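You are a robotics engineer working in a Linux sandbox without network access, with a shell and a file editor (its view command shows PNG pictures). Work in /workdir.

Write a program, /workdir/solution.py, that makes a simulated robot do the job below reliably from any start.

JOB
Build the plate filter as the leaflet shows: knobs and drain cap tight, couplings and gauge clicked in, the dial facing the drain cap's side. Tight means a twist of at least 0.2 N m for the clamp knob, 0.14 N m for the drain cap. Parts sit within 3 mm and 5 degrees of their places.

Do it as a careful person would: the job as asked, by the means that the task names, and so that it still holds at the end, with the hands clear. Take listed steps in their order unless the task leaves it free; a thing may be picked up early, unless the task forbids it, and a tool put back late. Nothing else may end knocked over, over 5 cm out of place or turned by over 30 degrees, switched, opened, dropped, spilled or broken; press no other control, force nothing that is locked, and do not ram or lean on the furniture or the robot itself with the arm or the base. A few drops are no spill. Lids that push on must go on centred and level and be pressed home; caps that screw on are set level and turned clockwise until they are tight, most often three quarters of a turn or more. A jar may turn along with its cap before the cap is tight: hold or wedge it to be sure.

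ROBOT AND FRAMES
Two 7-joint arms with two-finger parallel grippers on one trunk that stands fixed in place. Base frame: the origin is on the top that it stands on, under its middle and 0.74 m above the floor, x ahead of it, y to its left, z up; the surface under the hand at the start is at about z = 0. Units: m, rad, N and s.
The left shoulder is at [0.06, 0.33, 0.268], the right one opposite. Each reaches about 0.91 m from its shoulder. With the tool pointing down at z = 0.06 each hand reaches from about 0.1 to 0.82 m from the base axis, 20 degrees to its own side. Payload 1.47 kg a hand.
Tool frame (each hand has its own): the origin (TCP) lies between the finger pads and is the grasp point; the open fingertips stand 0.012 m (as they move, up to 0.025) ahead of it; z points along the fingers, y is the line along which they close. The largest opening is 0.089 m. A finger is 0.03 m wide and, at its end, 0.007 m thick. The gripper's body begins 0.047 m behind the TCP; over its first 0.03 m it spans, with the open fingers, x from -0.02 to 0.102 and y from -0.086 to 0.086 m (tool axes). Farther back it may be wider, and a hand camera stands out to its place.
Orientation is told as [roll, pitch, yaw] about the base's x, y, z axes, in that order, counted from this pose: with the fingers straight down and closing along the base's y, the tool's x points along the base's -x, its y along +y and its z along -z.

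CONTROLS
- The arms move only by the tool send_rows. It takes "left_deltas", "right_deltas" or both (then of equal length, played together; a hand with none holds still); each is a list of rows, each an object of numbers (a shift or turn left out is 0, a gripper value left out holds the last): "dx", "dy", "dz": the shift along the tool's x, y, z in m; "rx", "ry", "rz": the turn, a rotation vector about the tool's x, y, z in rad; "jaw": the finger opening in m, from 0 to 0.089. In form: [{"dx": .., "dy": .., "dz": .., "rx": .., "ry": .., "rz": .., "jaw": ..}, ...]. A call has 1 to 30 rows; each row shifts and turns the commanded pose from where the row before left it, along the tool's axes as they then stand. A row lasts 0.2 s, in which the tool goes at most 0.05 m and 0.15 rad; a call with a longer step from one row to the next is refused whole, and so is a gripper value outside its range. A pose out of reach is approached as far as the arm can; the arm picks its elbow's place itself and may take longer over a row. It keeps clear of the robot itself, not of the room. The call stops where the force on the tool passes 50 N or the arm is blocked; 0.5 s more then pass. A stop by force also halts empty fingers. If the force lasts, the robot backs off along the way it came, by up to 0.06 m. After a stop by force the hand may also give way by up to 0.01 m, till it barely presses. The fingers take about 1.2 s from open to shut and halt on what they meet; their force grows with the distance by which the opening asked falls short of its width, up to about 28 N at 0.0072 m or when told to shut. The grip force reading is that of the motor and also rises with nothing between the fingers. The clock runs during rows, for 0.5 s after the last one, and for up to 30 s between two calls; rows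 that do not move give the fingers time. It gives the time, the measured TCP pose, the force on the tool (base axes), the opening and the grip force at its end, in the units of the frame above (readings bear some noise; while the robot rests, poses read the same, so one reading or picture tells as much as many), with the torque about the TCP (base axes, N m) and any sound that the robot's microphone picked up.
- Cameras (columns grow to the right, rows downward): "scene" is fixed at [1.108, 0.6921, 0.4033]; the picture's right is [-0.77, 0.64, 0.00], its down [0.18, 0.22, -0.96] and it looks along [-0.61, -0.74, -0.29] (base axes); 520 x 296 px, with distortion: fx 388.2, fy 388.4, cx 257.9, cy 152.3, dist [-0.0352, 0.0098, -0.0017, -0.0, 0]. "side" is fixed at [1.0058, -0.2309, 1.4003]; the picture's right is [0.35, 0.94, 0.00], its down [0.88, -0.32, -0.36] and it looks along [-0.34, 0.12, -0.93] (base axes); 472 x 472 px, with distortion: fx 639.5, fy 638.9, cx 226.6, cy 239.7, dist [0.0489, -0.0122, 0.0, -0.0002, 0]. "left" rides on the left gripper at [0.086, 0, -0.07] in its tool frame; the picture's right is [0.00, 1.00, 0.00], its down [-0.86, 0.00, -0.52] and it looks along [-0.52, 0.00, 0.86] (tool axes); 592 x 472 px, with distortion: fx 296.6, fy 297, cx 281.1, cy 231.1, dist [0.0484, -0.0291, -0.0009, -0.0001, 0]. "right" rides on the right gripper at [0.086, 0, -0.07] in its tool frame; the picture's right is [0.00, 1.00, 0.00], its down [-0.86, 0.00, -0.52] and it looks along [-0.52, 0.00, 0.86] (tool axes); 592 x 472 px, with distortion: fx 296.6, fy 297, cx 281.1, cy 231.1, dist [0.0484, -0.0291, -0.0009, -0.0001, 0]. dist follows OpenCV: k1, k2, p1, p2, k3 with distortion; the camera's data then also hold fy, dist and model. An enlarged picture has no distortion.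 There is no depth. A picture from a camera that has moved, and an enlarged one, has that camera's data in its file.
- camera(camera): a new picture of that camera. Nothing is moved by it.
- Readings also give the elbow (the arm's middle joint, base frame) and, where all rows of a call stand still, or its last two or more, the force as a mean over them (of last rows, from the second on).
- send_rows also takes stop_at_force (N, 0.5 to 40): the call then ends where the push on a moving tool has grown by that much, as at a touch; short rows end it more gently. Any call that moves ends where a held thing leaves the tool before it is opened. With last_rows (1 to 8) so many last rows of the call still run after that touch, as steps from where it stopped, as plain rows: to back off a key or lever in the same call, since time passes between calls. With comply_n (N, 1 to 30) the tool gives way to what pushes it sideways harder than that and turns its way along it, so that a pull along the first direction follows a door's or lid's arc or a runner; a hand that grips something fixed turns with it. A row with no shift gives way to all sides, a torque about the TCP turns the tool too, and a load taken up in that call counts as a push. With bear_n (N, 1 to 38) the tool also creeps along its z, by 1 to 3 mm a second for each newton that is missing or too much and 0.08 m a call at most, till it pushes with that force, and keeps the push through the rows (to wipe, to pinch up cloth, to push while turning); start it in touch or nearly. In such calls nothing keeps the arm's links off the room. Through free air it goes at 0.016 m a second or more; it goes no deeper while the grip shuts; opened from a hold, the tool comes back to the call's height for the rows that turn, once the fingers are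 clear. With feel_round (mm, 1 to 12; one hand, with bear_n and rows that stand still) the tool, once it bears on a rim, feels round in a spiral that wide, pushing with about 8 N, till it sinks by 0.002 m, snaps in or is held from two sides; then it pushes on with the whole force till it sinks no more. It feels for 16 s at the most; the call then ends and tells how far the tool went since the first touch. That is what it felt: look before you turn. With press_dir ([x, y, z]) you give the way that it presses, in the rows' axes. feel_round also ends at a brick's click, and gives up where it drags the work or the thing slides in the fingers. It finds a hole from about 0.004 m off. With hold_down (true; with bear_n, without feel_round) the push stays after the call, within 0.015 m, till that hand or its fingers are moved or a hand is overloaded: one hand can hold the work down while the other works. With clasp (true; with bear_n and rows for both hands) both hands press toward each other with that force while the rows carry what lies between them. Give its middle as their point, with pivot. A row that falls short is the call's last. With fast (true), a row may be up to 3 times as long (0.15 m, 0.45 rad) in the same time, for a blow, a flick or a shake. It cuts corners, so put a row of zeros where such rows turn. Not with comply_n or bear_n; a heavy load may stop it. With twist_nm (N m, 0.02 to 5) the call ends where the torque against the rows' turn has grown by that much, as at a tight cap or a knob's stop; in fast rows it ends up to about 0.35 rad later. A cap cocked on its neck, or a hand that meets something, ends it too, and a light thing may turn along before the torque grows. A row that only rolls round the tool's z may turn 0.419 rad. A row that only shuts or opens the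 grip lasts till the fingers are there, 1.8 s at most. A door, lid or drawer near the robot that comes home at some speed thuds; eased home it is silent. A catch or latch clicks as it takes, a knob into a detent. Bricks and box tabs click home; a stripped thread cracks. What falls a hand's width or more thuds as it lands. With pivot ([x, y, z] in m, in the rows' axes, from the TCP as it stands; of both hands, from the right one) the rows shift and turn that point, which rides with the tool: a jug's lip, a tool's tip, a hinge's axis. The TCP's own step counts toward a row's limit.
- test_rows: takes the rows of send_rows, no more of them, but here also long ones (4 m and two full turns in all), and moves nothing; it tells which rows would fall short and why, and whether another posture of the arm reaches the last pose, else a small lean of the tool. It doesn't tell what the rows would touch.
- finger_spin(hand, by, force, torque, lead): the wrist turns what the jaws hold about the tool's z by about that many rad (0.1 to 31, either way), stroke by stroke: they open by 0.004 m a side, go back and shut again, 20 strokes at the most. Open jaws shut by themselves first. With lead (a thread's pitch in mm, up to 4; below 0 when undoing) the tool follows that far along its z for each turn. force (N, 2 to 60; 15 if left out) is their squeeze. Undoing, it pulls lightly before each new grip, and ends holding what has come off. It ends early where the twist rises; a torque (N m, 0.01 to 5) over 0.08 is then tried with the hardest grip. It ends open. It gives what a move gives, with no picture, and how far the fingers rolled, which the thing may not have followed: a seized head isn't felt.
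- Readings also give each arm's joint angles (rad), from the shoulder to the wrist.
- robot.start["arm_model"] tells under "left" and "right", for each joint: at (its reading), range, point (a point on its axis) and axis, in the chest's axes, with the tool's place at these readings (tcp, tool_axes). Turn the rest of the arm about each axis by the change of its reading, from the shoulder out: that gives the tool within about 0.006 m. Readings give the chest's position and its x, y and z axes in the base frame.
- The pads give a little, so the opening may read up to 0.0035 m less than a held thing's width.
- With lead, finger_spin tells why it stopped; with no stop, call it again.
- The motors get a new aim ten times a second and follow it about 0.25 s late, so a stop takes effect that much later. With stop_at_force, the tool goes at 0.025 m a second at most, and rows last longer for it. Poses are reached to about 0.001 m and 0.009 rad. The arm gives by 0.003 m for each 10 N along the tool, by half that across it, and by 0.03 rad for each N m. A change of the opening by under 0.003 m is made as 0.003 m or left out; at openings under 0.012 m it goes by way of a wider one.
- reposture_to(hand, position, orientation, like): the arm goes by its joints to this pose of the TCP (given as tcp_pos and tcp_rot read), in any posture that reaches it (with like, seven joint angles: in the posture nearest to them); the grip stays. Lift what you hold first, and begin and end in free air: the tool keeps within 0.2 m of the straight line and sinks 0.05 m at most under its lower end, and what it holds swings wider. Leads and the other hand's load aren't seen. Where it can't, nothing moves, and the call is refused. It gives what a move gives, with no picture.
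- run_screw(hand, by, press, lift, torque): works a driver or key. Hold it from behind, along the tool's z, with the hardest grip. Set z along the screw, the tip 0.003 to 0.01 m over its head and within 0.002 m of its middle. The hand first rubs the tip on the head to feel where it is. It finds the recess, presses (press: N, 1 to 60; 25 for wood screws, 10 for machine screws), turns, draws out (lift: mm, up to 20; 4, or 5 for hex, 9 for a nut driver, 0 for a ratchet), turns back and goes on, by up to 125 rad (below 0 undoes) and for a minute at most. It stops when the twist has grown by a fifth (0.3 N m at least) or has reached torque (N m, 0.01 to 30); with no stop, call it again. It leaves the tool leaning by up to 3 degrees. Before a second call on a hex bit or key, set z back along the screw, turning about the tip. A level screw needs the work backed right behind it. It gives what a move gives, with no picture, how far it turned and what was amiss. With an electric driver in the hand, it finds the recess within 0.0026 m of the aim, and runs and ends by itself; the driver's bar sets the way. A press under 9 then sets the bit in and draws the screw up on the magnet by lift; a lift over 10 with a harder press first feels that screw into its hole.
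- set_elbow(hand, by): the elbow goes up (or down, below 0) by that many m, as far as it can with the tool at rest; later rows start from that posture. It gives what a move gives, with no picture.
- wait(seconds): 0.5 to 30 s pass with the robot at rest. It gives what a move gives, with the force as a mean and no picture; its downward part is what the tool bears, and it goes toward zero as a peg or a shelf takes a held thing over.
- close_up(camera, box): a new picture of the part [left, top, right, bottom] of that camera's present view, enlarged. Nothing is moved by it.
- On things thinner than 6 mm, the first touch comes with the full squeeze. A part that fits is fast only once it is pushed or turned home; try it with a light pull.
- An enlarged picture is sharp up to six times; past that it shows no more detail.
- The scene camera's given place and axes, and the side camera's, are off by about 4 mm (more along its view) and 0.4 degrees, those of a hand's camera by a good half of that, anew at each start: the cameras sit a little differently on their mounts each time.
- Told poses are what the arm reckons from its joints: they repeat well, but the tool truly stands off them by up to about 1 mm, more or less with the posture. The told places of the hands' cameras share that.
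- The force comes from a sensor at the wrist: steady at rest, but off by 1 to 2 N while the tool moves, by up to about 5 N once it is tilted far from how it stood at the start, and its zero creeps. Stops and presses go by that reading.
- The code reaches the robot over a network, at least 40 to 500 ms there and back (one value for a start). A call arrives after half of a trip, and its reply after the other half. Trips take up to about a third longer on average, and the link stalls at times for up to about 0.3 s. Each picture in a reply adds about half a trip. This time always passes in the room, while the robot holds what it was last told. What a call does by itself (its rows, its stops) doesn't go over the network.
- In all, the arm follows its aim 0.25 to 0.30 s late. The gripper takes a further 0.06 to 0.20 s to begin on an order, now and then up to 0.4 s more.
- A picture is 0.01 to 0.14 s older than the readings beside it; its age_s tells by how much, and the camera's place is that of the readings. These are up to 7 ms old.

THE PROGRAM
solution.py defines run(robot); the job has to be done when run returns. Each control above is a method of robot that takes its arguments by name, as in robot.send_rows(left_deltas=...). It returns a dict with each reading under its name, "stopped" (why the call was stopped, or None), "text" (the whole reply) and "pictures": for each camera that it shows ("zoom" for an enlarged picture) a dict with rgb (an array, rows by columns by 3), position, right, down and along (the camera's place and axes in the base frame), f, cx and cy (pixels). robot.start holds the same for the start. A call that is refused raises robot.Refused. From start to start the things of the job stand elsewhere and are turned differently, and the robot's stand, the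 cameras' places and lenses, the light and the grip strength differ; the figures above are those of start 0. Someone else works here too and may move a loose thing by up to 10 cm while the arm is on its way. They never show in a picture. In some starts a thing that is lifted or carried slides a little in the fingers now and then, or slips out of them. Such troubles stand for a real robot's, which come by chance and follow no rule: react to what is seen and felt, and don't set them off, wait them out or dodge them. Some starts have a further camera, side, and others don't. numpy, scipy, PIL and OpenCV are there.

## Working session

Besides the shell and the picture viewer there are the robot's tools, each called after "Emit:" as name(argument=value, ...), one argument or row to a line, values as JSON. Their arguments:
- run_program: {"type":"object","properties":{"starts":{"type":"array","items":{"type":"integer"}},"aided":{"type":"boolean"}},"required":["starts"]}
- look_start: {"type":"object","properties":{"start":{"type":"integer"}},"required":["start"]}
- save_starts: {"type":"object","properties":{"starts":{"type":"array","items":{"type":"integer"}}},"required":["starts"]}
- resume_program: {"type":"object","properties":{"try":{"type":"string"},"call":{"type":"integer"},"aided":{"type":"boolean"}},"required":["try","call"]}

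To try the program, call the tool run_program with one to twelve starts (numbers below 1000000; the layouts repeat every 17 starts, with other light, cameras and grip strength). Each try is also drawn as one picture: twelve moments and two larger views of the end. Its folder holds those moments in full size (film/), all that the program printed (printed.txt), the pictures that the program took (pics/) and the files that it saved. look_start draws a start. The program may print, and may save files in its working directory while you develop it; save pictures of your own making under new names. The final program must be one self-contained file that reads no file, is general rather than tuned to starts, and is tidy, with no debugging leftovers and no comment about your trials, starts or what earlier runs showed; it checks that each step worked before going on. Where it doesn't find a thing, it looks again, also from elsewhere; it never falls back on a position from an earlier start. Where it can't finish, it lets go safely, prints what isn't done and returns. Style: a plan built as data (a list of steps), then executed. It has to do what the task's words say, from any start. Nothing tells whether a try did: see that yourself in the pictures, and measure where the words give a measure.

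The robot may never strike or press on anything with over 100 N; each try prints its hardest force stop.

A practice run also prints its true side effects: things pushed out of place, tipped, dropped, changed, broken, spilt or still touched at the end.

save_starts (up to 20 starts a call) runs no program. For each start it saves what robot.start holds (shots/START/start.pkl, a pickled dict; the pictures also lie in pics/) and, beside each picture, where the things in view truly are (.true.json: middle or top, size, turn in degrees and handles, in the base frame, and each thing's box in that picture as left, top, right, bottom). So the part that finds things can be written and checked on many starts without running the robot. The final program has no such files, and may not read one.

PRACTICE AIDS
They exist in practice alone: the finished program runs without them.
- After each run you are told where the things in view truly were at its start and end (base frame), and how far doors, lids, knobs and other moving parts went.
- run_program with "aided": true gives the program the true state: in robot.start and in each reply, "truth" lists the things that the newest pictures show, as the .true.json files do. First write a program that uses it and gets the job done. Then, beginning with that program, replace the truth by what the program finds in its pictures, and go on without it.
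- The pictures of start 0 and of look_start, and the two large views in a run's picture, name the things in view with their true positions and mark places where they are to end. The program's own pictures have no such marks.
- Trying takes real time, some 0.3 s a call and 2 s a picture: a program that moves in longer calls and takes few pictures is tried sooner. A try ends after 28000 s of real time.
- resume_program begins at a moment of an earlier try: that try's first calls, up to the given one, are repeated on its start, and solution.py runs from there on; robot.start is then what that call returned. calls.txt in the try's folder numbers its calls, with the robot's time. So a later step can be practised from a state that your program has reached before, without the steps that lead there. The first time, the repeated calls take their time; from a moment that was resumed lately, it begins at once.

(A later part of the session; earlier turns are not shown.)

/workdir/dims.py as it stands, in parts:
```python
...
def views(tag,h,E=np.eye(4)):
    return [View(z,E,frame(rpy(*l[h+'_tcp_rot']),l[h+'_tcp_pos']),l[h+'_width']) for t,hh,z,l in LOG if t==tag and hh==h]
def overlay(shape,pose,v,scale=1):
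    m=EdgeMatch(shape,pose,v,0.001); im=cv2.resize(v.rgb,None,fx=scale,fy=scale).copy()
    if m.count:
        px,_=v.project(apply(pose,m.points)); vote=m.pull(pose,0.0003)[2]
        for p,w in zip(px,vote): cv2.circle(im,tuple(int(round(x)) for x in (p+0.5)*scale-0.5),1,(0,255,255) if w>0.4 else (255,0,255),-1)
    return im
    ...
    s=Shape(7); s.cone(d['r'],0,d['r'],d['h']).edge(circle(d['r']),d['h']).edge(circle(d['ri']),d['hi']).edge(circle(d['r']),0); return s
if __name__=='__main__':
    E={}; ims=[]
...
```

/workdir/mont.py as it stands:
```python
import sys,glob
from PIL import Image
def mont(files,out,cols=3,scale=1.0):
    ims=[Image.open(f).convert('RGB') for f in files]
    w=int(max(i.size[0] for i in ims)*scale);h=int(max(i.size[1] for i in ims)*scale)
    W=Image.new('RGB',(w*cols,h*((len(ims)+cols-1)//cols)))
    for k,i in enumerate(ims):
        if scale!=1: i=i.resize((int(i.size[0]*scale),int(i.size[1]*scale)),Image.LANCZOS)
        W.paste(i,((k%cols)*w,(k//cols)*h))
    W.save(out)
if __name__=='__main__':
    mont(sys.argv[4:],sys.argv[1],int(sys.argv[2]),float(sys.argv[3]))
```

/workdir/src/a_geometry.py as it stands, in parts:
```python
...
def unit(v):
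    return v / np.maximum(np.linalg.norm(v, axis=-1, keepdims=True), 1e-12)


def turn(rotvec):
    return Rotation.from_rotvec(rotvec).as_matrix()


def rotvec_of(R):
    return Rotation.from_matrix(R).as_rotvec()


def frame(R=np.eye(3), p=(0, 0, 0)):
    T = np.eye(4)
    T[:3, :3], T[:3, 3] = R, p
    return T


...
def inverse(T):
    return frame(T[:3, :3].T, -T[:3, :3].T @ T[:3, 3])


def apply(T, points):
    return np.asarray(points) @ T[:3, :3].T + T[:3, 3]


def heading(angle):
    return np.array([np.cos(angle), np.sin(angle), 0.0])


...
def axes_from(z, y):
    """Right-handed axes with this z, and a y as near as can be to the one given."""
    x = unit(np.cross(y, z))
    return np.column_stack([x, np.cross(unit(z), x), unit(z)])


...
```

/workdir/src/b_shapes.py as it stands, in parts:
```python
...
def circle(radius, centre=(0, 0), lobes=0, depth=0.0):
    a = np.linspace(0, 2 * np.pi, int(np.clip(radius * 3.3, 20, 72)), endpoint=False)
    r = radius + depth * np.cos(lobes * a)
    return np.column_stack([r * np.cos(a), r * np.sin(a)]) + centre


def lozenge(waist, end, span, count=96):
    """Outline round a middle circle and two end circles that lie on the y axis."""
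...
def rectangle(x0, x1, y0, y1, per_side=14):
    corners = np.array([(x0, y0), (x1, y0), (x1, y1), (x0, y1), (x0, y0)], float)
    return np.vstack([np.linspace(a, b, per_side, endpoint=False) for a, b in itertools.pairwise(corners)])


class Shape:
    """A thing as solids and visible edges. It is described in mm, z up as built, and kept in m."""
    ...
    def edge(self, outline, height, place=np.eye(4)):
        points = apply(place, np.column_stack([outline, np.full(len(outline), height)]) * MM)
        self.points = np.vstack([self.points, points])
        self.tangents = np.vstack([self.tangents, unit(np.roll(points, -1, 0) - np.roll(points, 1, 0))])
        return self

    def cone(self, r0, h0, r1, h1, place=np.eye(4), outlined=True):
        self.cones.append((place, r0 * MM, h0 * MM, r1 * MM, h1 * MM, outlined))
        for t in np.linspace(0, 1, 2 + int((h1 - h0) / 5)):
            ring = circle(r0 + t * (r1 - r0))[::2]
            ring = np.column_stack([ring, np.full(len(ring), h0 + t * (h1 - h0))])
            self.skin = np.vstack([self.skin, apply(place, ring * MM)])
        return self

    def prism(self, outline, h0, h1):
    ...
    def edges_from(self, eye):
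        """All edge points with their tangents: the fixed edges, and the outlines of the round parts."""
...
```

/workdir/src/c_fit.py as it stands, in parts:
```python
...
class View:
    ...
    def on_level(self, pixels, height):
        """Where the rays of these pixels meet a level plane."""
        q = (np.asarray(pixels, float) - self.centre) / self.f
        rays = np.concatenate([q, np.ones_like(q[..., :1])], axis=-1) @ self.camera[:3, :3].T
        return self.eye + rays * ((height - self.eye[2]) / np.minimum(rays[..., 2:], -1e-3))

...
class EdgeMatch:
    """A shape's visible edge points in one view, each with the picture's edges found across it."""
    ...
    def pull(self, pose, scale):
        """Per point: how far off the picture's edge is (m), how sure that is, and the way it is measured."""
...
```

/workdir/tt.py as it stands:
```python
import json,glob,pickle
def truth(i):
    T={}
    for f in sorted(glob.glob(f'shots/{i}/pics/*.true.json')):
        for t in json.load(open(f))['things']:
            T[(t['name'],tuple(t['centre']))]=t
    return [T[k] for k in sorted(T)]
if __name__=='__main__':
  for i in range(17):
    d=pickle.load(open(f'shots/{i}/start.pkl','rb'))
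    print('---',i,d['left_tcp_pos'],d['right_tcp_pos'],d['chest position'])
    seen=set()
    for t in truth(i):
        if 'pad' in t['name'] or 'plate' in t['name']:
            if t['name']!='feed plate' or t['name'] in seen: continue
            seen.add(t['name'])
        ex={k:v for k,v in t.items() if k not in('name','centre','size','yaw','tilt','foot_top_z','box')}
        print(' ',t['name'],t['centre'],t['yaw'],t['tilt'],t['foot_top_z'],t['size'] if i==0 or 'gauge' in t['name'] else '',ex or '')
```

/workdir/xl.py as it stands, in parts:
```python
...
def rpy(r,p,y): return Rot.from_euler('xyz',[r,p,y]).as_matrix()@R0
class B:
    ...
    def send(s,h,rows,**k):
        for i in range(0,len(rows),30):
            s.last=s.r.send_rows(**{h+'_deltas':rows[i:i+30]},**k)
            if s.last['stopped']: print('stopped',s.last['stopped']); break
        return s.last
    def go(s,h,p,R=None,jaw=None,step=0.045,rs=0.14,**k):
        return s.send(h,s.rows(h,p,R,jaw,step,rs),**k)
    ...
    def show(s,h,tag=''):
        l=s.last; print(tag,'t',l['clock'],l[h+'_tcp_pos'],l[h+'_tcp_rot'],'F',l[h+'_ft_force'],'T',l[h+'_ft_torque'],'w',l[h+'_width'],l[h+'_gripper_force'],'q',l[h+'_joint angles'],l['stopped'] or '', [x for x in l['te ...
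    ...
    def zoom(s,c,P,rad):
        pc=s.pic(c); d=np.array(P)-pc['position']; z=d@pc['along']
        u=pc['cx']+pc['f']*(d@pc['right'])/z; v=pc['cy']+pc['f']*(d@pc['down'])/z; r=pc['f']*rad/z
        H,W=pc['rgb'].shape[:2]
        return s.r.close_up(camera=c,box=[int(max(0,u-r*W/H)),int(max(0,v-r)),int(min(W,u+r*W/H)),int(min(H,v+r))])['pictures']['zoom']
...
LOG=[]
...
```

View /workdir/v/a.png

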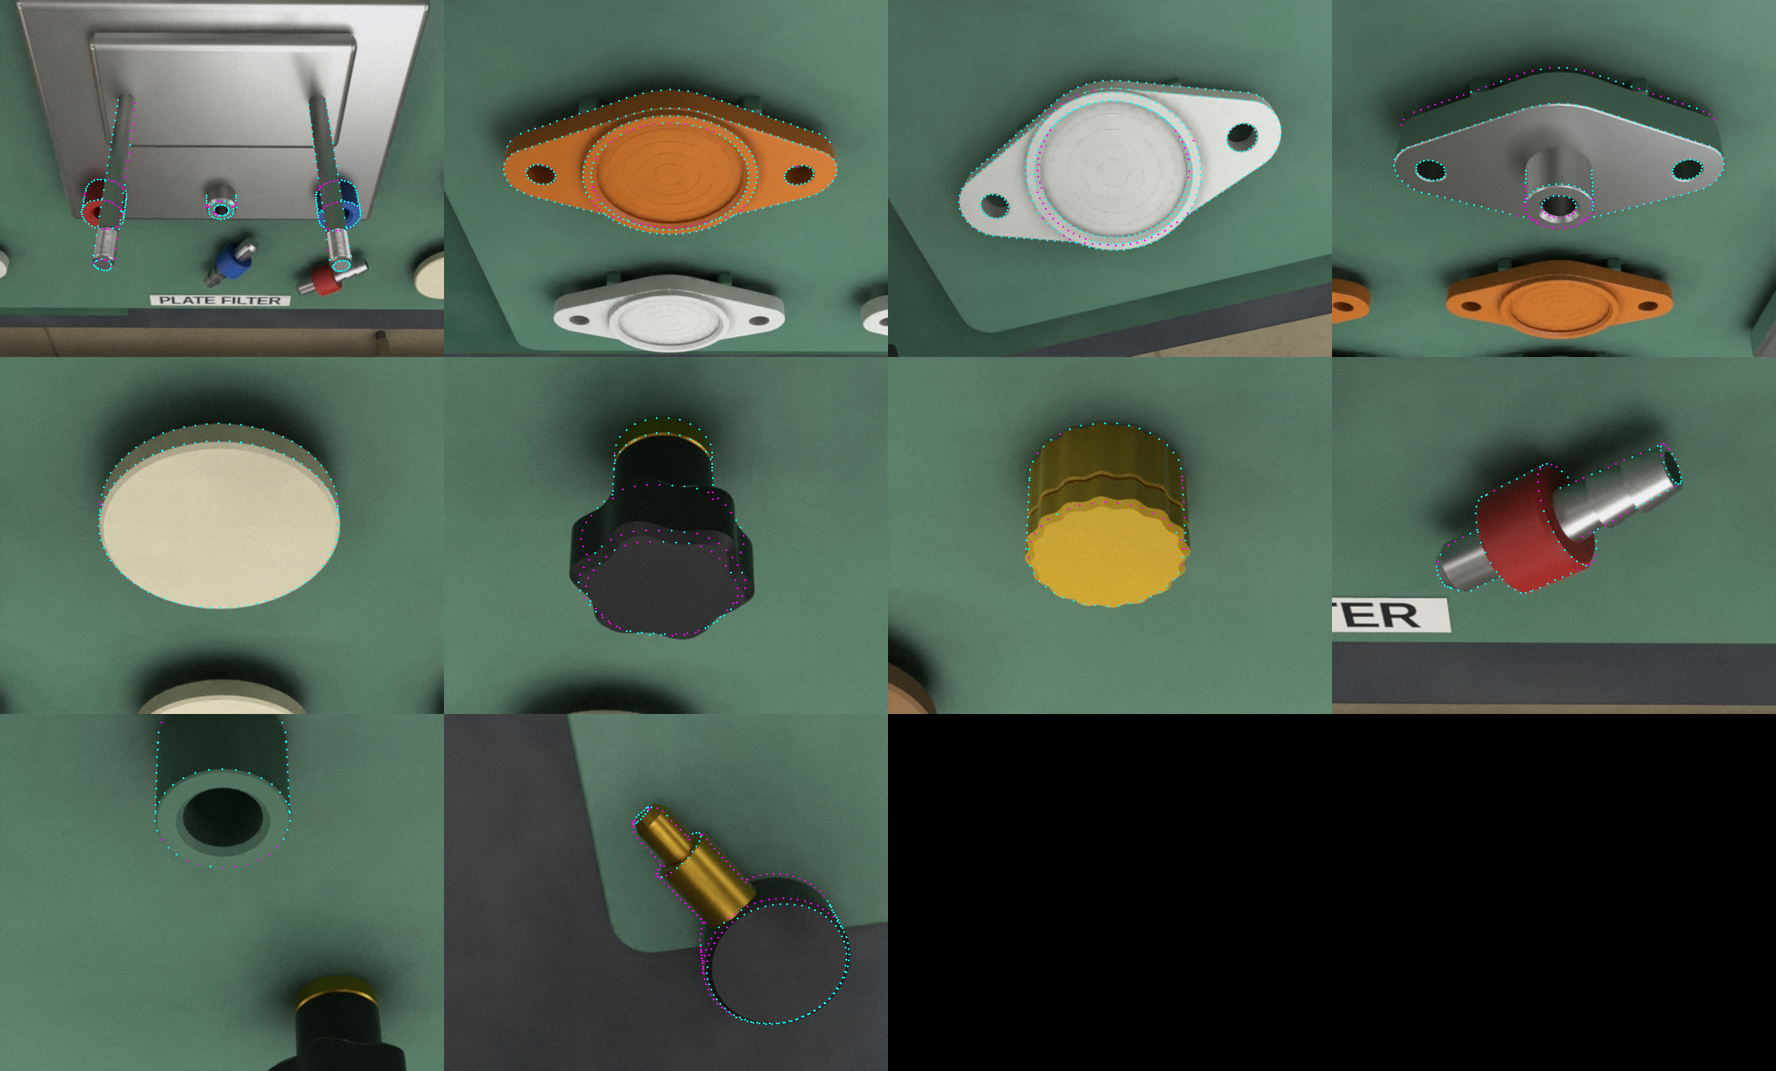

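```bash
cd /workdir && cat > dims2.py <<'E'
exec(open('dims.py').read().split("if __name__")[0])
def fitdims2(make,d,pose,V,fixed=()):
    d=dict(d); keys=[k for k in d if k not in fixed]
    sl=np.array([.0007,.0007,.0003,.002,.002,.01])
    poses=[fit(make(d),pose,[v],sl,FINE)[0] for v in V]
    for scale in (0.0006,0.0004,0.0004,0.0003,0.0003,0.0002,0.0002,0.00015):
        sh=make(d); A=[];b=[];n=len(V)
        for i,(v,ps) in enumerate(zip(V,poses)):
            m=EdgeMatch(sh,ps,v,3*scale)
            eye=apply(inverse(ps),v.eye); P0=sh.edges_from(eye)[0]
            idx=[int(np.argmin(np.abs(P0-p).sum(1))) for p in m.points]
            gap,w,vote,world,way=m.pull(ps,scale)
            Jp=np.zeros((m.count,6*n)); Jp[:,6*i:6*i+3]=way; Jp[:,6*i+3:6*i+6]=np.cross(world-apply(ps,sh.middle),way); J=[Jp]
            for k in keys:
                P1=make({**d,k:d[k]+1e-3}).edges_from(eye)[0]
                if P1.shape!=P0.shape: P1=2*P0-make({**d,k:d[k]-1e-3}).edges_from(eye)[0]
                dP=np.clip((P1-P0)[idx]/1e-6,-2,2)
                J.append(np.sum((dP@ps[:3,:3].T)*way,1)[:,None])
            J=np.hstack(J); A.append(J*np.sqrt(w)[:,None]/0.0005); b.append(gap*np.sqrt(w)/0.0005)
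        s=np.concatenate([np.tile(sl,n),[0.002]*len(keys)])
        off=np.concatenate([np.concatenate([apply(pose,sh.middle)-apply(ps,sh.middle),rotvec_of(pose[:3,:3]@ps[:3,:3].T)]) for ps in poses]+[np.zeros(len(keys))])
        A.append(np.diag(1/s)); b.append(off/s)
        x=np.linalg.lstsq(np.vstack(A),np.concatenate(b),rcond=None)[0]
        for k,dx in zip(keys,x[6*n:]): d[k]+=dx*1000
        for i in range(n):
            mid=apply(poses[i],sh.middle);R=turn(x[6*i+3:6*i+6]);poses[i]=frame(R,mid+x[6*i:6*i+3]-R@mid)@poses[i]
        pose=frame(Rotation.from_matrix([p[:3,:3] for p in poses]).mean().as_matrix(),np.mean([p[:3,3] for p in poses],0))
    return d,poses,[round(fit(make(d),p,[v],sl,FINE[2:])[1],2) for p,v in zip(poses,V)]
def base(d):
    s=Shape(20)
    for y in (-1,1):
        p=at(d['sx'],y*d['sy']); s.cone(d['sr'],20,d['sr'],d['sh'],p).edge(circle(d['sr']),d['sh'],p).edge(circle(d['sr']),d['bh'],p).edge(circle(d['br']),d['bz'],p)
        p=at(0,y*d['ry']); s.cone(d['rr'],28,d['rr'],d['rh']-1.2,p).edge(circle(d['rt']),d['rh'],p)
    p=at(d['sx'],0); s.cone(d['dr'],20,d['dr'],d['dh']-1,p).edge(circle(d['dt']),d['dh'],p).edge(circle(d['db']),d['dh'],p)
    s.edge(rectangle(d['x0'],d['x1'],-d['y1'],d['y1']),20).edge(rectangle(-d['px'],d['px'],-d['py'],d['py']),d['pz'])
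    return s
def head(d):
    s=Shape(10); o=lozenge(d['w'],d['e'],d['span']); s.prism(o,0,d['t']).edge(o,d['t']).edge(o,0)
    for y in(-1,1): s.edge(circle(d['hole'],(0,y*d['span'])),d['t'])
    s.cone(d['br'],d['t'],d['br'],d['bh'],outlined=True).edge(circle(d['br']),d['bh']).edge(circle(d['bi']),d['bh'])
    return s
def coupling(d):
    s=Shape(22); s.cone(d['tr'],0,d['pr'],d['th']).cone(d['pr'],d['th'],d['pr'],d['c0']).cone(d['cr'],d['c0'],d['cr'],d['c1'])
    s.cone(d['b0'],d['c1'],d['b1'],d['m1']).cone(d['b0'],d['m1'],d['b1'],d['m2']).cone(d['b0'],d['m2'],d['b1'],d['L'])
    s.edge(circle(d['ce']),d['c0']).edge(circle(d['ce']),d['c1']).edge(circle(d['tr']),0).edge(circle(d['b1']),d['L']).edge(circle(d['b0']),d['m1']).edge(circle(d['b0']),d['m2']); return s
def cap(d):
    s=Shape(8.5); s.cone(d['r'],0,d['r'],d['h']).edge(circle(d['rt']),d['h']).edge(circle(d['r']),0); return s
E={}; ims=[]
def rep(n,d,poses,s): print(n,s,(poses[0][:3,3]*1000).round(1),Rotation.from_matrix(poses[0][:3,:3]).as_euler('xyz',degrees=True).round(1),{k:round(float(v),2) for k,v in d.items()})
db=dict(sx=66,sy=62,sr=11,sh=36,bh=20,br=5.3,bz=35,ry=42,rr=4,rh=124,rt=3,dr=8,dh=32,dt=6.7,db=4,x0=-38,x1=86,y1=84,px=27,py=56,pz=28)
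for h in('right','left'):
    V=views('base',h); pose,s=fit(base(db),frame(p=(0.5,-0.08,0.008)),V,np.array([.004,.004,.002,.003,.003,.02]),calibrate=True)
    E[h]=inverse(V[0].told)@V[0].camera;print('  E',(E[h][:3,3]*1000).round(2),np.degrees(rotvec_of(E[h][:3,:3])).round(2),s,pose[:3,3])
    d,poses,s=fitdims2(base,db,pose,V,('sx','sy','ry')); rep(h,d,poses,s)
ims.append(overlay(base(d),poses[4],V[4]))
fl=[.003,.003,.003,.003,.003,.1]; fr=[.004,.004,.004,.1,.1,.1]
for n,h,mk,d,pose,sl,fx in [
      ('head','right',head,dict(w=28,e=12,span=42,t=16,hole=4.6,br=11,bh=30,bi=6.5),frame(p=(.435,-.27,.015)),fl,('span',)),
      ('knob','left',knob,dict(r=8,h1=19,hb=3,h=30,R=13.2,d=1.0,h2=28.8,Rt=12.2),frame(turn(Z*np.radians(49)),(.475,.163,.008)),fl,('h',)),
      ('cap','left',cap,dict(r=12.8,h=17,rt=12),frame(p=(.589,.289,.008)),fl,()),
      ('red','left',coupling,dict(tr=3.0,pr=4.75,th=2.5,c0=14.5,c1=28,cr=10,ce=9.5,b0=4.8,b1=4,L=49,m1=35,m2=42),frame(axes_from(heading(2.16),Z),np.array((.647,-.008,.018))-heading(2.16)*.0245),fr,()),
      ('holder','left',holder,dict(r=10,h=16,ri=6,hi=15),frame(p=(.410,.14,.008)),fl,()),
      ('gauge','left',gauge,dict(tr=3,pr=4.75,th=2.5,s0=14,sr=7,c=54,R=20,hb=7,hf=8,Rb=19,hc=8),None,fr,())]:
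        V=views(n,h,E[h])
        if n=='gauge':
            tip=V[0].on_level((2*(1340-1184),2*(1108-952)),.016);c=V[0].on_level((2*(1255-1184),2*(1005-952)),.024);c[2]=.016
            z=unit(c-tip);pose=frame(axes_from(z,np.cross(z,-Z)),c-z*.054)
        if n=='knob':
            r=[fit(mk(d),pose@frame(turn(Z*a)),V,np.array(sl)) for a in np.arange(4)*np.pi/12]; print([round(x[1],2) for x in r]); pose=max(r,key=lambda x:x[1])[0]
        pose,s=fit(mk(d),pose,V,np.array(sl))
        d,poses,s=fitdims2(mk,d,pose,V,fx); rep(n,d,poses,s); k={'gauge':3,'red':2}.get(n,1); ims.append(overlay(mk(d),poses[k],V[k]))
        if n=='knob': ims.append(overlay(mk(d),poses[0],V[0]))
ims+= [ims[0]*0]*(-len(ims)%4)
Image.fromarray(np.vstack([np.hstack(ims[i:i+4]) for i in range(0,len(ims),4)])).resize((1776,714),Image.LANCZOS).save('v/a.png')
E
python3 dims2.py
```

```text
  E [-0.24  1.11 -1.75] [-0.15 -0.22  0.04] 0.6079784882997231 [ 0.49986603 -0.07971566  0.00749331]
right [0.83, 0.6, 0.78, 0.91, 0.85] [499.3 -79.8   7. ] [-0.  -0.1 -0.1] {'sx': 66.0, 'sy': 62.0, 'sr': 10.91, 'sh': 37.35, 'bh': 21.97, 'br': 5.3, 'bz': 35.0, 'ry': 42.0, 'rr': 3.82, 'rh': 125.81, 'rt': 2.98, 'dr': 8.01, 'dh': 33.37, 'dt': 6.75, 'db': 4.1, 'x0': -37.63, 'x1': 85.36, 'y1': 83.51, 'px': 27.85, 'py': 55.86, 'pz': 28.28}
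  E [0.87 1.59 3.06] [-0.14 -0.22  0.21] 0.5991841519846549 [ 0.49995113 -0.08063167  0.00788522]
left [0.82, 0.62, 0.88, 0.88, 0.87] [499.6 -80.8   7.1] [-0.1 -0.2 -0.3] {'sx': 66.0, 'sy': 62.0, 'sr': 10.87, 'sh': 37.26, 'bh': 21.81, 'br': 5.3, 'bz': 35.0, 'ry': 42.0, 'rr': 3.81, 'rh': 125.69, 'rt': 2.99, 'dr': 7.94, 'dh': 33.28, 'dt': 6.75, 'db': 3.96, 'x0': -37.58, 'x1': 85.33, 'y1': 83.41, 'px': 27.74, 'py': 55.84, 'pz': 28.93}
head [0.77, 0.63, 0.74, 0.81] [ 434.1 -269.8   13.2] [-0.1 -0.1 -0.2] {'w': 27.72, 'e': 11.89, 'span': 42.0, 't': 15.68, 'hole': 4.74, 'br': 11.04, 'bh': 31.96, 'bi': 6.83}
[0.23, 0.39, 0.38, 0.39]
knob [0.7, 0.76, 0.69, 0.71] [474.9 162.7   8.1] [-0.1  0.  79.2] {'r': 8.43, 'h1': 19.56, 'hb': 3.48, 'h': 30.0, 'R': 13.89, 'd': 1.18, 'h2': 28.45, 'Rt': 12.4}
cap [0.62, 0.72, 0.64, 0.61] [589.1 288.7   8.1] [-0.  -0.  -1.9] {'r': 13.33, 'h': 16.81, 'rt': 12.25}
red [0.63, 0.65, 0.63] [662.5 -28.4  18.6] [  91.5   -0.  -147. ] {'tr': 2.62, 'pr': 4.97, 'th': 2.85, 'c0': 14.36, 'c1': 28.47, 'cr': 9.97, 'ce': 9.22, 'b0': 5.19, 'b1': 4.1, 'L': 49.51, 'm1': 35.29, 'm2': 42.35}
holder [0.7, 0.66, 0.68] [409.8 140.    7.7] [-0.  0. -0.] {'r': 9.95, 'h': 15.67, 'ri': 6.0, 'hi': 15.0}
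gauge [0.79, 0.79, 0.89, 0.77] [413.9 323.5  17.4] [174.4  89.4  28.6] {'tr': 3.24, 'pr': 4.81, 'th': 2.41, 's0': 14.41, 'sr': 7.8, 'c': 54.18, 'R': 20.04, 'hb': 7.66, 'hf': 7.4, 'Rb': 18.61, 'hc': 9.18}
```

View /workdir/v/a.png

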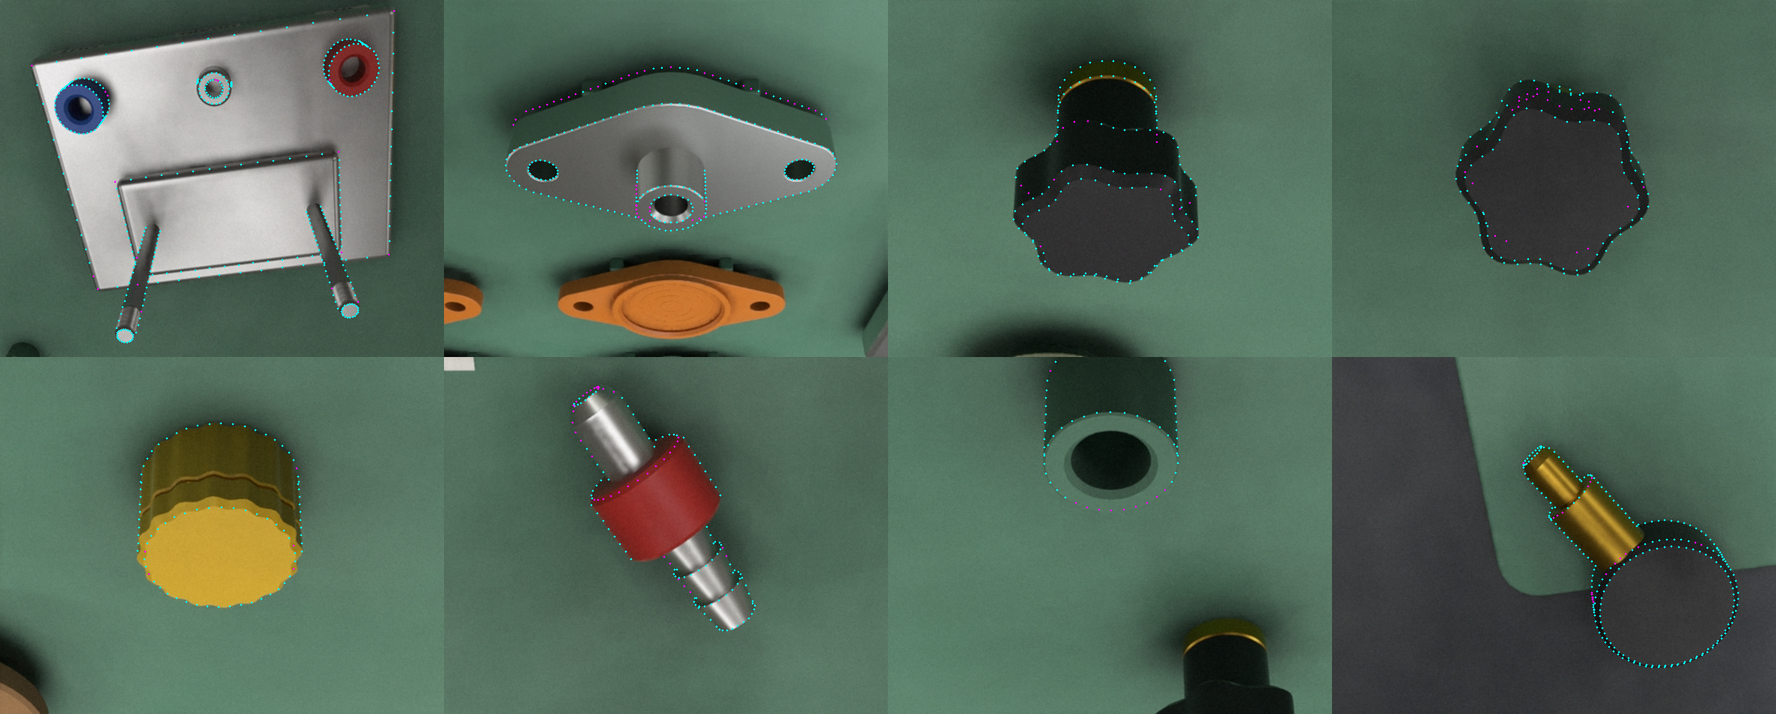

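Emit:
save_starts(
  starts=[17,18,19,20,21,22,23,24,25,26,27,28,29,30,31,32,33,34,35,36],
)

```text
shots/17: start.pkl, pics/000_scene.true.json, pics/000_right.true.json, pics/000_left.true.json, pics/000_side.true.json
shots/18: start.pkl, pics/000_scene.true.json, pics/000_right.true.json, pics/000_left.true.json, pics/000_side.true.json
shots/19: start.pkl, pics/000_scene.true.json, pics/000_right.true.json, pics/000_left.true.json, pics/000_side.true.json
shots/20: start.pkl, pics/000_scene.true.json, pics/000_right.true.json, pics/000_left.true.json, pics/000_side.true.json
shots/21: start.pkl, pics/000_scene.true.json, pics/000_right.true.json, pics/000_left.true.json, pics/000_side.true.json
shots/22: start.pkl, pics/000_scene.true.json, pics/000_right.true.json, pics/000_left.true.json, pics/000_side.true.json
shots/23: start.pkl, pics/000_scene.true.json, pics/000_right.true.json, pics/000_left.true.json, pics/000_side.true.json
shots/24: start.pkl, pics/000_scene.true.json, pics/000_right.true.json, pics/000_left.true.json, pics/000_side.true.json
shots/25: start.pkl, pics/000_scene.true.json, pics/000_right.true.json, pics/000_left.true.json, pics/000_side.true.json
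shots/26: start.pkl, pics/000_scene.true.json, pics/000_right.true.json, pics/000_left.true.json, pics/000_side.true.json
shots/27: start.pkl, pics/000_scene.true.json, pics/000_right.true.json, pics/000_left.true.json, pics/000_side.true.json
shots/28: start.pkl, pics/000_scene.true.json, pics/000_right.true.json, pics/000_left.true.json, pics/000_side.true.json
shots/29: start.pkl, pics/000_scene.true.json, pics/000_right.true.json, pics/000_left.true.json, pics/000_side.true.json
shots/30: start.pkl, pics/000_scene.true.json, pics/000_right.true.json, pics/000_left.true.json, pics/000_side.true.json
shots/31: start.pkl, pics/000_scene.true.json, pics/000_right.true.json, pics/000_left.true.json, pics/000_side.true.json
shots/32: start.pkl, pics/000_scene.true.json, pics/000_right.true.json, pics/000_left.true.json, pics/000_side.true.json
shots/33: start.pkl, pics/000_scene.true.json, pics/000_right.true.json, pics/000_left.true.json, pics/000_side.true.json
shots/34: start.pkl, pics/000_scene.true.json, pics/000_right.true.json, pics/000_left.true.json, pics/000_side.true.json
shots/35: start.pkl, pics/000_scene.true.json, pics/000_right.true.json, pics/000_left.true.json, pics/000_side.true.json
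shots/36: start.pkl, pics/000_scene.true.json, pics/000_right.true.json, pics/000_left.true.json, pics/000_side.true.json
```

```bash
cd /workdir
cat > col.py <<'E'
import pickle,numpy as np,cv2
from tt import truth
from PIL import Image
S={}
def proj(p,P):
    d=np.array(P)-p['position'];z=d@p['along'];x=d@p['right']/z;y=d@p['down']/z;r2=x*x+y*y;k=1+p['dist'][0]*r2+p['dist'][1]*r2*r2
    return p['cx']+p['f']*x*k,p['cy']+p['fy']*y*k
ims=[]
for i in range(37):
    d=pickle.load(open(f'shots/{i}/start.pkl','rb')); T=truth(i)
    fp=min([t['centre'] for t in T if t['name']=='feed plate']); o=np.array([fp[0]-.435,fp[1]+.415,0])
    for h in('left','right'):
        p=d['pictures'][h]; im=cv2.blur(p['rgb'],(3,3)).astype(float)
        def c(P):
            u,v=proj(p,P)
            if 3<u<588 and 3<v<270: return im[int(round(v)),int(round(u))]
        m=[c(o+[x,y,.008]) for x in np.arange(.39,.68,.01) for y in np.arange(-.46,.32,.01)]; m=np.median([x for x in m if x is not None],0)
        S.setdefault('mat',[]).append(m)
        for t in T+[dict(name='table',centre=o+[.34,.25,0],foot_top_z=[0,0]),dict(name='greentable',centre=o+[.35,-.35,0],foot_top_z=[0,0]),dict(name='base',centre=o+[.545,-.08,0],foot_top_z=[0,0.028])]:
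            P=np.array(t['centre'],float);P[2]=t['foot_top_z'][1]-0.002
            if t['name']=='filter head': a=np.radians(t['yaw']);P+=np.array([np.cos(a),np.sin(a),0])*.025;P[2]=.029
            if 'coupling' in t['name']: P[2]=t['centre'][2]+.007;a=np.radians(t['yaw']);P+=np.array([np.sin(a),-np.cos(a),0])*-.003
            x=c(P)
            if x is not None: S.setdefault(t['name'],[]).append(x/m*[100,145,120])
    ims.append(cv2.resize(d['pictures']['left']['rgb'][:300],None,fx=.5,fy=.5,interpolation=cv2.INTER_AREA))
    print(i,list(d['pictures']),o[:2].round(2),end='; ') if i>16 else 0
print()
for k,v in S.items():
    v=np.array(v);L=np.log(v+2);f=np.column_stack([L[:,0]-L[:,1],L[:,2]-L[:,1],v[:,1]])
    print('%-16s'%k,len(v),np.median(v,0).round(),' r/g',np.percentile(f[:,0],[0,5,50,95,100]).round(2),' b/g',np.percentile(f[:,1],[0,5,50,95,100]).round(2),' g',np.percentile(f[:,2],[0,5,50,95,100]).round())
Image.fromarray(np.vstack([np.hstack(ims[i:i+6]) for i in range(0,36,6)])).save('v/a.png')
E
python3 col.py
```

```text
17 ['scene', 'right', 'left', 'side'] [0. 0.]; 18 ['scene', 'right', 'left', 'side'] [0.   0.05]; 19 ['scene', 'right', 'left', 'side'] [-0.05  0.1 ]; 20 ['scene', 'right', 'left', 'side'] [0.  0.1]; 21 ['scene', 'right', 'left', 'side'] [0. 0.]; 22 ['scene', 'right', 'left', 'side'] [0. 0.]; 23 ['scene', 'right', 'left', 'side'] [0. 0.]; 24 ['scene', 'right', 'left', 'side'] [0. 0.]; 25 ['scene', 'right', 'left', 'side'] [0.  0.1]; 26 ['scene', 'right', 'left', 'side'] [0. 0.]; 27 ['scene', 'right', 'left', 'side'] [0. 0.]; 28 ['scene', 'right', 'left', 'side'] [0. 0.]; 29 ['scene', 'right', 'left', 'side'] [0.  0.2]; 30 ['scene', 'right', 'left', 'side'] [0. 0.]; 31 ['scene', 'right', 'left', 'side'] [0. 0.]; 32 ['scene', 'right', 'left',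 'side'] [0.  0.1]; 33 ['scene', 'right', 'left', 'side'] [0.  0.1]; 34 ['scene', 'right', 'left', 'side'] [0. 0.]; 35 ['scene', 'right', 'left', 'side'] [0.   0.05]; 36 ['scene', 'right', 'left', 'side'] [-0.05  0.1 ]; 
mat              74 [127. 164. 142.]  r/g [-0.43 -0.3  -0.24 -0.18 -0.1 ]  b/g [-0.22 -0.19 -0.14 -0.08 -0.07]  g [137. 142. 164. 185. 254.]
clamp knob       88 [67. 76. 74.]  r/g [-0.31 -0.17 -0.11 -0.08 -0.08]  b/g [-0.14 -0.06 -0.03 -0.01  0.  ]  g [ 46.  60.  76.  96. 102.]
coarse pad       78 [148. 131.  88.]  r/g [-0.03  0.07  0.13  0.15  0.17]  b/g [-0.42 -0.41 -0.39 -0.38 -0.36]  g [124. 126. 131. 138. 140.]
drain cap        42 [195. 195.  85.]  r/g [-0.13 -0.09  0.    0.08  0.1 ]  b/g [-1.06 -0.99 -0.84 -0.66 -0.65]  g [181. 185. 195. 203. 216.]
fine pad         82 [197. 222. 202.]  r/g [-0.27 -0.19 -0.11 -0.07  0.01]  b/g [-0.15 -0.13 -0.09 -0.04 -0.01]  g [146. 200. 222. 241. 245.]
table            38 [75. 86. 87.]  r/g [-0.23 -0.17 -0.14 -0.12 -0.1 ]  b/g [-0.03 -0.02 -0.    0.01  0.01]  g [75. 80. 86. 95. 97.]
base             74 [154. 166. 156.]  r/g [-0.39 -0.33 -0.13 -0.09 -0.08]  b/g [-0.22 -0.2  -0.08 -0.01  0.03]  g [ 95. 101. 166. 235. 243.]
feed plate       122 [189. 138.  66.]  r/g [-0.11  0.15  0.33  0.39  0.42]  b/g [-0.9  -0.84 -0.72 -0.55 -0.41]  g [118. 127. 138. 148. 156.]
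filter head      40 [145. 168. 158.]  r/g [-0.2  -0.18 -0.12 -0.09 -0.08]  b/g [-0.11 -0.1  -0.07 -0.01  0.03]  g [106. 121. 168. 243. 249.]
greentable       34 [ 62. 104.  81.]  r/g [-0.55 -0.55 -0.5  -0.47 -0.42]  b/g [-0.26 -0.26 -0.25 -0.22 -0.21]  g [ 95.  97. 104. 110. 116.]
outlet coupling  46 [ 75. 115. 170.]  r/g [-0.65 -0.57 -0.45 -0.17 -0.12]  b/g [-0.08 -0.04  0.4   0.52  0.53]  g [ 71.  90. 115. 140. 189.]
inlet coupling   34 [158.  89.  81.]  r/g [-0.24 -0.06  0.53  0.88  0.91]  b/g [-0.18 -0.16 -0.1  -0.06 -0.03]  g [ 41.  58.  89. 157. 164.]
drain plate      14 [197. 222. 208.]  r/g [-0.14 -0.14 -0.13 -0.08 -0.08]  b/g [-0.08 -0.08 -0.07 -0.   -0.  ]  g [208. 208. 222. 238. 240.]
```

View /workdir/v/a.png

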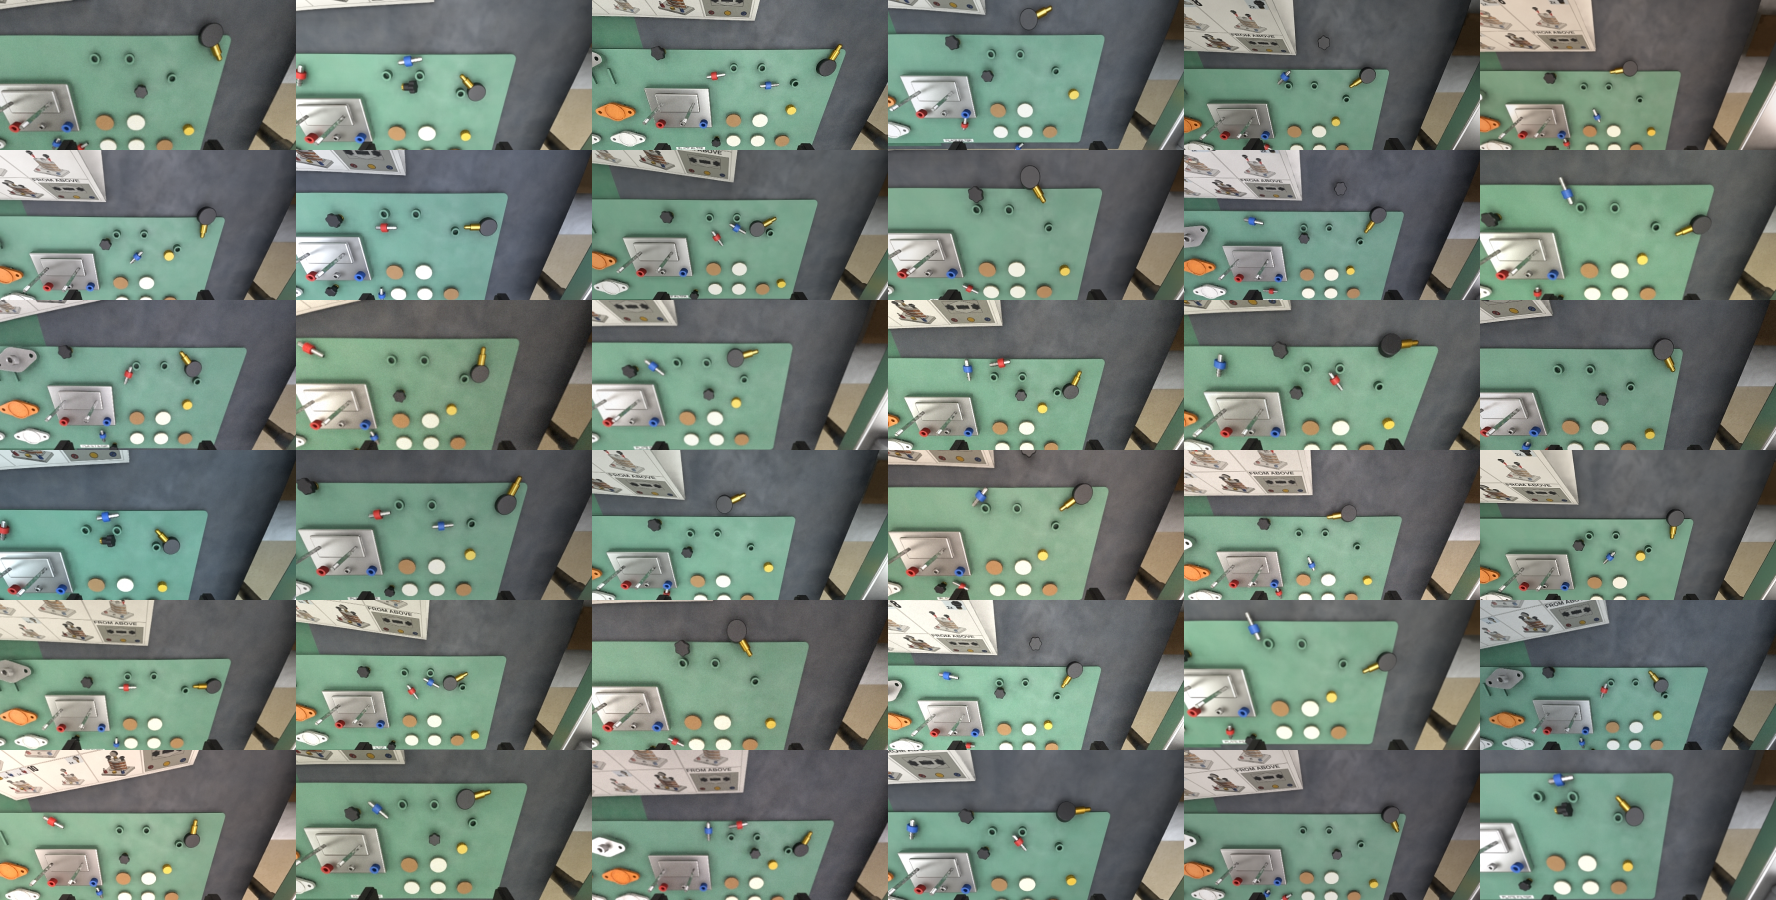

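```bash
cd /workdir
cat > solution.py <<'E'
import sys,os; sys.path.insert(0,'/workdir')
from xl import *
def run(robot):
    b=B(robot)
    b.go('left',[0.45,0.45,0.3],rpy(0,0,1.0)); b.go('right',[0.45,-0.45,0.3],rpy(0,0,-1.0))
    for c in('scene','side'):
        LOG.append(('leaf',c,b.zoom(c,[0.2,-0.07,0.12],0.22),None))
    # survey-like pictures
    for h,s,ys in(('right',-1,(-0.38,-0.15,0.05)),('left',1,(0.38,0.15))):
        for y in ys:
            R=Rot.from_euler('z',s*1.57).as_matrix()@rpy(0,0.35,0); cam=np.array([0.52,y,0.36]); p=cam-R@[0.086,0,-0.07]
            b.go(h,p,R); b.show(h)
            for box in([0,0,340,272],[252,0,592,272]):
                LOG.append(('survey',h,robot.close_up(camera=h,box=box)['pictures']['zoom'],{k:v for k,v in b.last.items() if k not in('pictures','truth')}))
        b.go(h,[0.45,s*0.45,0.3],rpy(0,0,s*1.0))
    pickle.dump(LOG,open('log.pkl','wb'))
    for rows in([{'dx':0.05,'dz':0.1}],[{'rz':3.0},{'dx':0.7}],[{'rz':-5.9}],[{'dy':-0.9},{'dz':0.1}]):
        t=time.time(); r=robot.test_rows(left_deltas=rows); print({k:v for k,v in r.items() if k!='truth'},time.time()-t)
    # is the base fixed?
    b.go('right',[0.54,-0.19,0.12],rpy(0,0,-1.57),jaw=0.01); b.go('right',[0.54,-0.19,0.04]); 
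    b.send('right',[{'dx':0.002}]*15,stop_at_force=15); b.show('right'); b.go('right',[0.54,-0.2,0.05]);b.go('right',[0.54,-0.2,0.1])
    for P in([0.545,-0.11,0.07],[0.517,-0.08,0.075]):
        b.go('right',[P[0],P[1],0.1],rpy(0,0,-1.57)); b.go('right',P); b.send('right',[{'dz':0.002}]*15,stop_at_force=3); b.show('right'); b.go('right',[P[0],P[1],0.1])
E
```

```text
(no output)
```

Emit:
run_program(
  starts=[21],
  aided=true,
)

```text
start 21: the program ran to its end; ended at 43 s after 40 calls; force stops 0; side effects: none; picture: runs/008_start21/film.png
truly, at the start (base frame, m): feed plate middle [0.535, -0.27, 0.021], turned 90.0 degrees; coarse pad middle [0.645, 0.23, 0.019], turned 90.0 degrees; drain plate middle [0.635, -0.415, 0.021], turned 90.0 degrees; coarse pad middle [0.565, 0.07, 0.019], turned 90.0 degrees; feed plate middle [0.435, -0.415, 0.021], turned 90.0 degrees; fine pad middle [0.645, 0.07, 0.019], turned 90.0 degrees; drain plate middle [0.635, -0.27, 0.021], turned 90.0 degrees; fine pad middle [0.565, 0.15, 0.019], turned 90.0 degrees; feed plate middle [0.535, -0.415, 0.021], turned 90.0 degrees; fine pad middle [0.645, 0.15, 0.019], turned 90.0 degrees; filter head middle [0.435, -0.27, 0.03], turned 90.0 degrees; clamp knob middle [0.629, -0.091, 0.023], turned -22.0 degrees; clamp knob middle [0.305, 0.166, 0.015], turned 35.0 degrees; inlet coupling middle [0.629, -0.037, 0.018], turned -125.0 degrees; outlet coupling middle [0.388, 0.061, 0.018], turned -47.0 degrees; drain cap middle [0.527, 0.203, 0.017], turned 108.0 degrees
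truly, at the end (base frame, m): feed plate middle [0.535, -0.27, 0.021], turned 90.0 degrees; coarse pad middle [0.645, 0.23, 0.019], turned 90.0 degrees; drain plate middle [0.635, -0.415, 0.021], turned 90.0 degrees; coarse pad middle [0.565, 0.07, 0.019], turned 90.0 degrees; feed plate middle [0.435, -0.415, 0.021], turned 90.0 degrees; fine pad middle [0.645, 0.07, 0.019], turned 90.0 degrees; drain plate middle [0.635, -0.27, 0.021], turned 90.0 degrees; fine pad middle [0.565, 0.15, 0.019], turned 90.0 degrees; feed plate middle [0.535, -0.415, 0.021], turned 90.0 degrees; fine pad middle [0.645, 0.15, 0.019], turned 90.0 degrees; filter head middle [0.435, -0.27, 0.03], turned 90.0 degrees; clamp knob middle [0.629, -0.091, 0.023], turned -22.0 degrees; clamp knob middle [0.305, 0.166, 0.015], turned 35.0 degrees; inlet coupling middle [0.632, -0.039, 0.018], turned -35.0 degrees; outlet coupling middle [0.385, 0.059, 0.018], turned -136.0 degrees; drain cap middle [0.527, 0.203, 0.017], turned 107.0 degrees
ictures': {}} 0.444568395614624
{'stopped': None, 'text': 'every row is in reach', 'every row is in reach': '', 'pictures': {}} 0.1415116786956787
{'stopped': None, 'text': 'left hand would fall short: row 1, 2 (row 1: the arm is stretched; short by 0.579 m and 0.0 rad; no clear posture reaches the last pose from here)', 'left hand would fall short': 'row 1, 2 (row 1: the arm is stretched; short by 0.579 m and 0.0 rad; no clear posture reaches the last pose from here)', 'pictures': {}} 0.40508437156677246
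stopped stopped in row 12 (right hand): the force on the tool changed by as much as was asked; the commanded pose now lies on the row's line, as far along as the tool got
 t 31.6 [0.5398, -0.1796, 0.0399] [0.003, -0.007, -1.572] F [-0.5, -0.9, -0.3] T [0.03, -0.07, 0.01] w 0.0105 0.1 q [0.688, 0.431, -0.387, 2.107, 0.251, 0.648, -1.44] stopped in row 12 (right hand): the force on the tool changed by as much as was asked; the commanded pose now lies on the row's line, as far along as the tool got ["stopped in row 12 (right hand): the force on the tool changed by as much as was asked; the commanded pose now lies on the row's line, as far along as the tool got"]
stopped stopped in row 3 (right hand): the force on the tool changed by as much as was asked; the commanded pose now lies on the row's line, as far along as the tool got
 t 37.4 [0.5493, -0.11, 0.0763] [-0.018, 0.0, -1.572] F [0.4, 0.3, 0.2] T [-0.05, -0.01, 0.01] w 0.0105 0.0 q [0.756, 0.452, -0.365, 1.932, 0.225, 0.812, -1.304] stopped in row 3 (right hand): the force on the tool changed by as much as was asked; the commanded pose now lies on the row's line, as far along as the tool got ["stopped in row 3 (right hand): the force on the tool changed by as much as was asked; the commanded pose now lies on the row's line, as far along as the tool got"]
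stopped stopped in row 8 (right hand): the force on the tool changed by as much as was asked; the commanded pose now lies on the row's line, as far along as the tool got
 t 42.0 [0.5171, -0.0789, 0.0631] [-0.002, 0.0, -1.574] F [-0.2, 0.0, 0.1] T [0.01, -0.06, 0.01] w 0.0105 0.1 q [0.813, 0.421, -0.328, 2.023, 0.201, 0.73, -1.206] stopped in row 8 (right hand): the force on the tool changed by as much as was asked; the commanded pose now lies on the row's line, as far along as the tool got ["stopped in row 8 (right hand): the force on the tool changed by as much as was asked; the commanded pose now lies on the row's line, as far along as the tool got"]
```

```bash
cd /workdir; d=$(ls -d runs/* | tail -1); echo $d; f=($(ls $d/pics/*zoom.png)); python3 mont.py v/a.png 2 1.5 ${f[@]:0:2};  python3 mont.py v/b.png 4 0.75 ${f[@]:2:10}; grep -v "^ t" $d/printed.txt | cut -c1-900
```

```text
runs/008_start21
{'stopped': None, 'text': 'every row is in reach', 'every row is in reach': '', 'pictures': {}} 0.3265037536621094
{'stopped': None, 'text': 'left hand would fall short: row 1, 2 (row 1: joint 7 at its end (1 is at the shoulder); short by 0.0 m and 1.239 rad; no clear posture reaches the last pose from here)', 'left hand would fall short': 'row 1, 2 (row 1: joint 7 at its end (1 is at the shoulder); short by 0.0 m and 1.239 rad; no clear posture reaches the last pose from here)', 'pictures': {}} 0.444568395614624
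{'stopped': None, 'text': 'every row is in reach', 'every row is in reach': '', 'pictures': {}} 0.1415116786956787
{'stopped': None, 'text': 'left hand would fall short: row 1, 2 (row 1: the arm is stretched; short by 0.579 m and 0.0 rad; no clear posture reaches the last pose from here)', 'left hand would fall short': 'row 1, 2 (row 1: the arm is stretched; short by 0.579 m and 0.0 rad; no clear posture reaches the last pose from here)', 'pictures': {}} 0.40508437156677246
stopped stopped in row 12 (right hand): the force on the tool changed by as much as was asked; the commanded pose now lies on the row's line, as far along as the tool got
stopped stopped in row 3 (right hand): the force on the tool changed by as much as was asked; the commanded pose now lies on the row's line, as far along as the tool got
stopped stopped in row 8 (right hand): the force on the tool changed by as much as was asked; the commanded pose now lies on the row's line, as far along as the tool got
```

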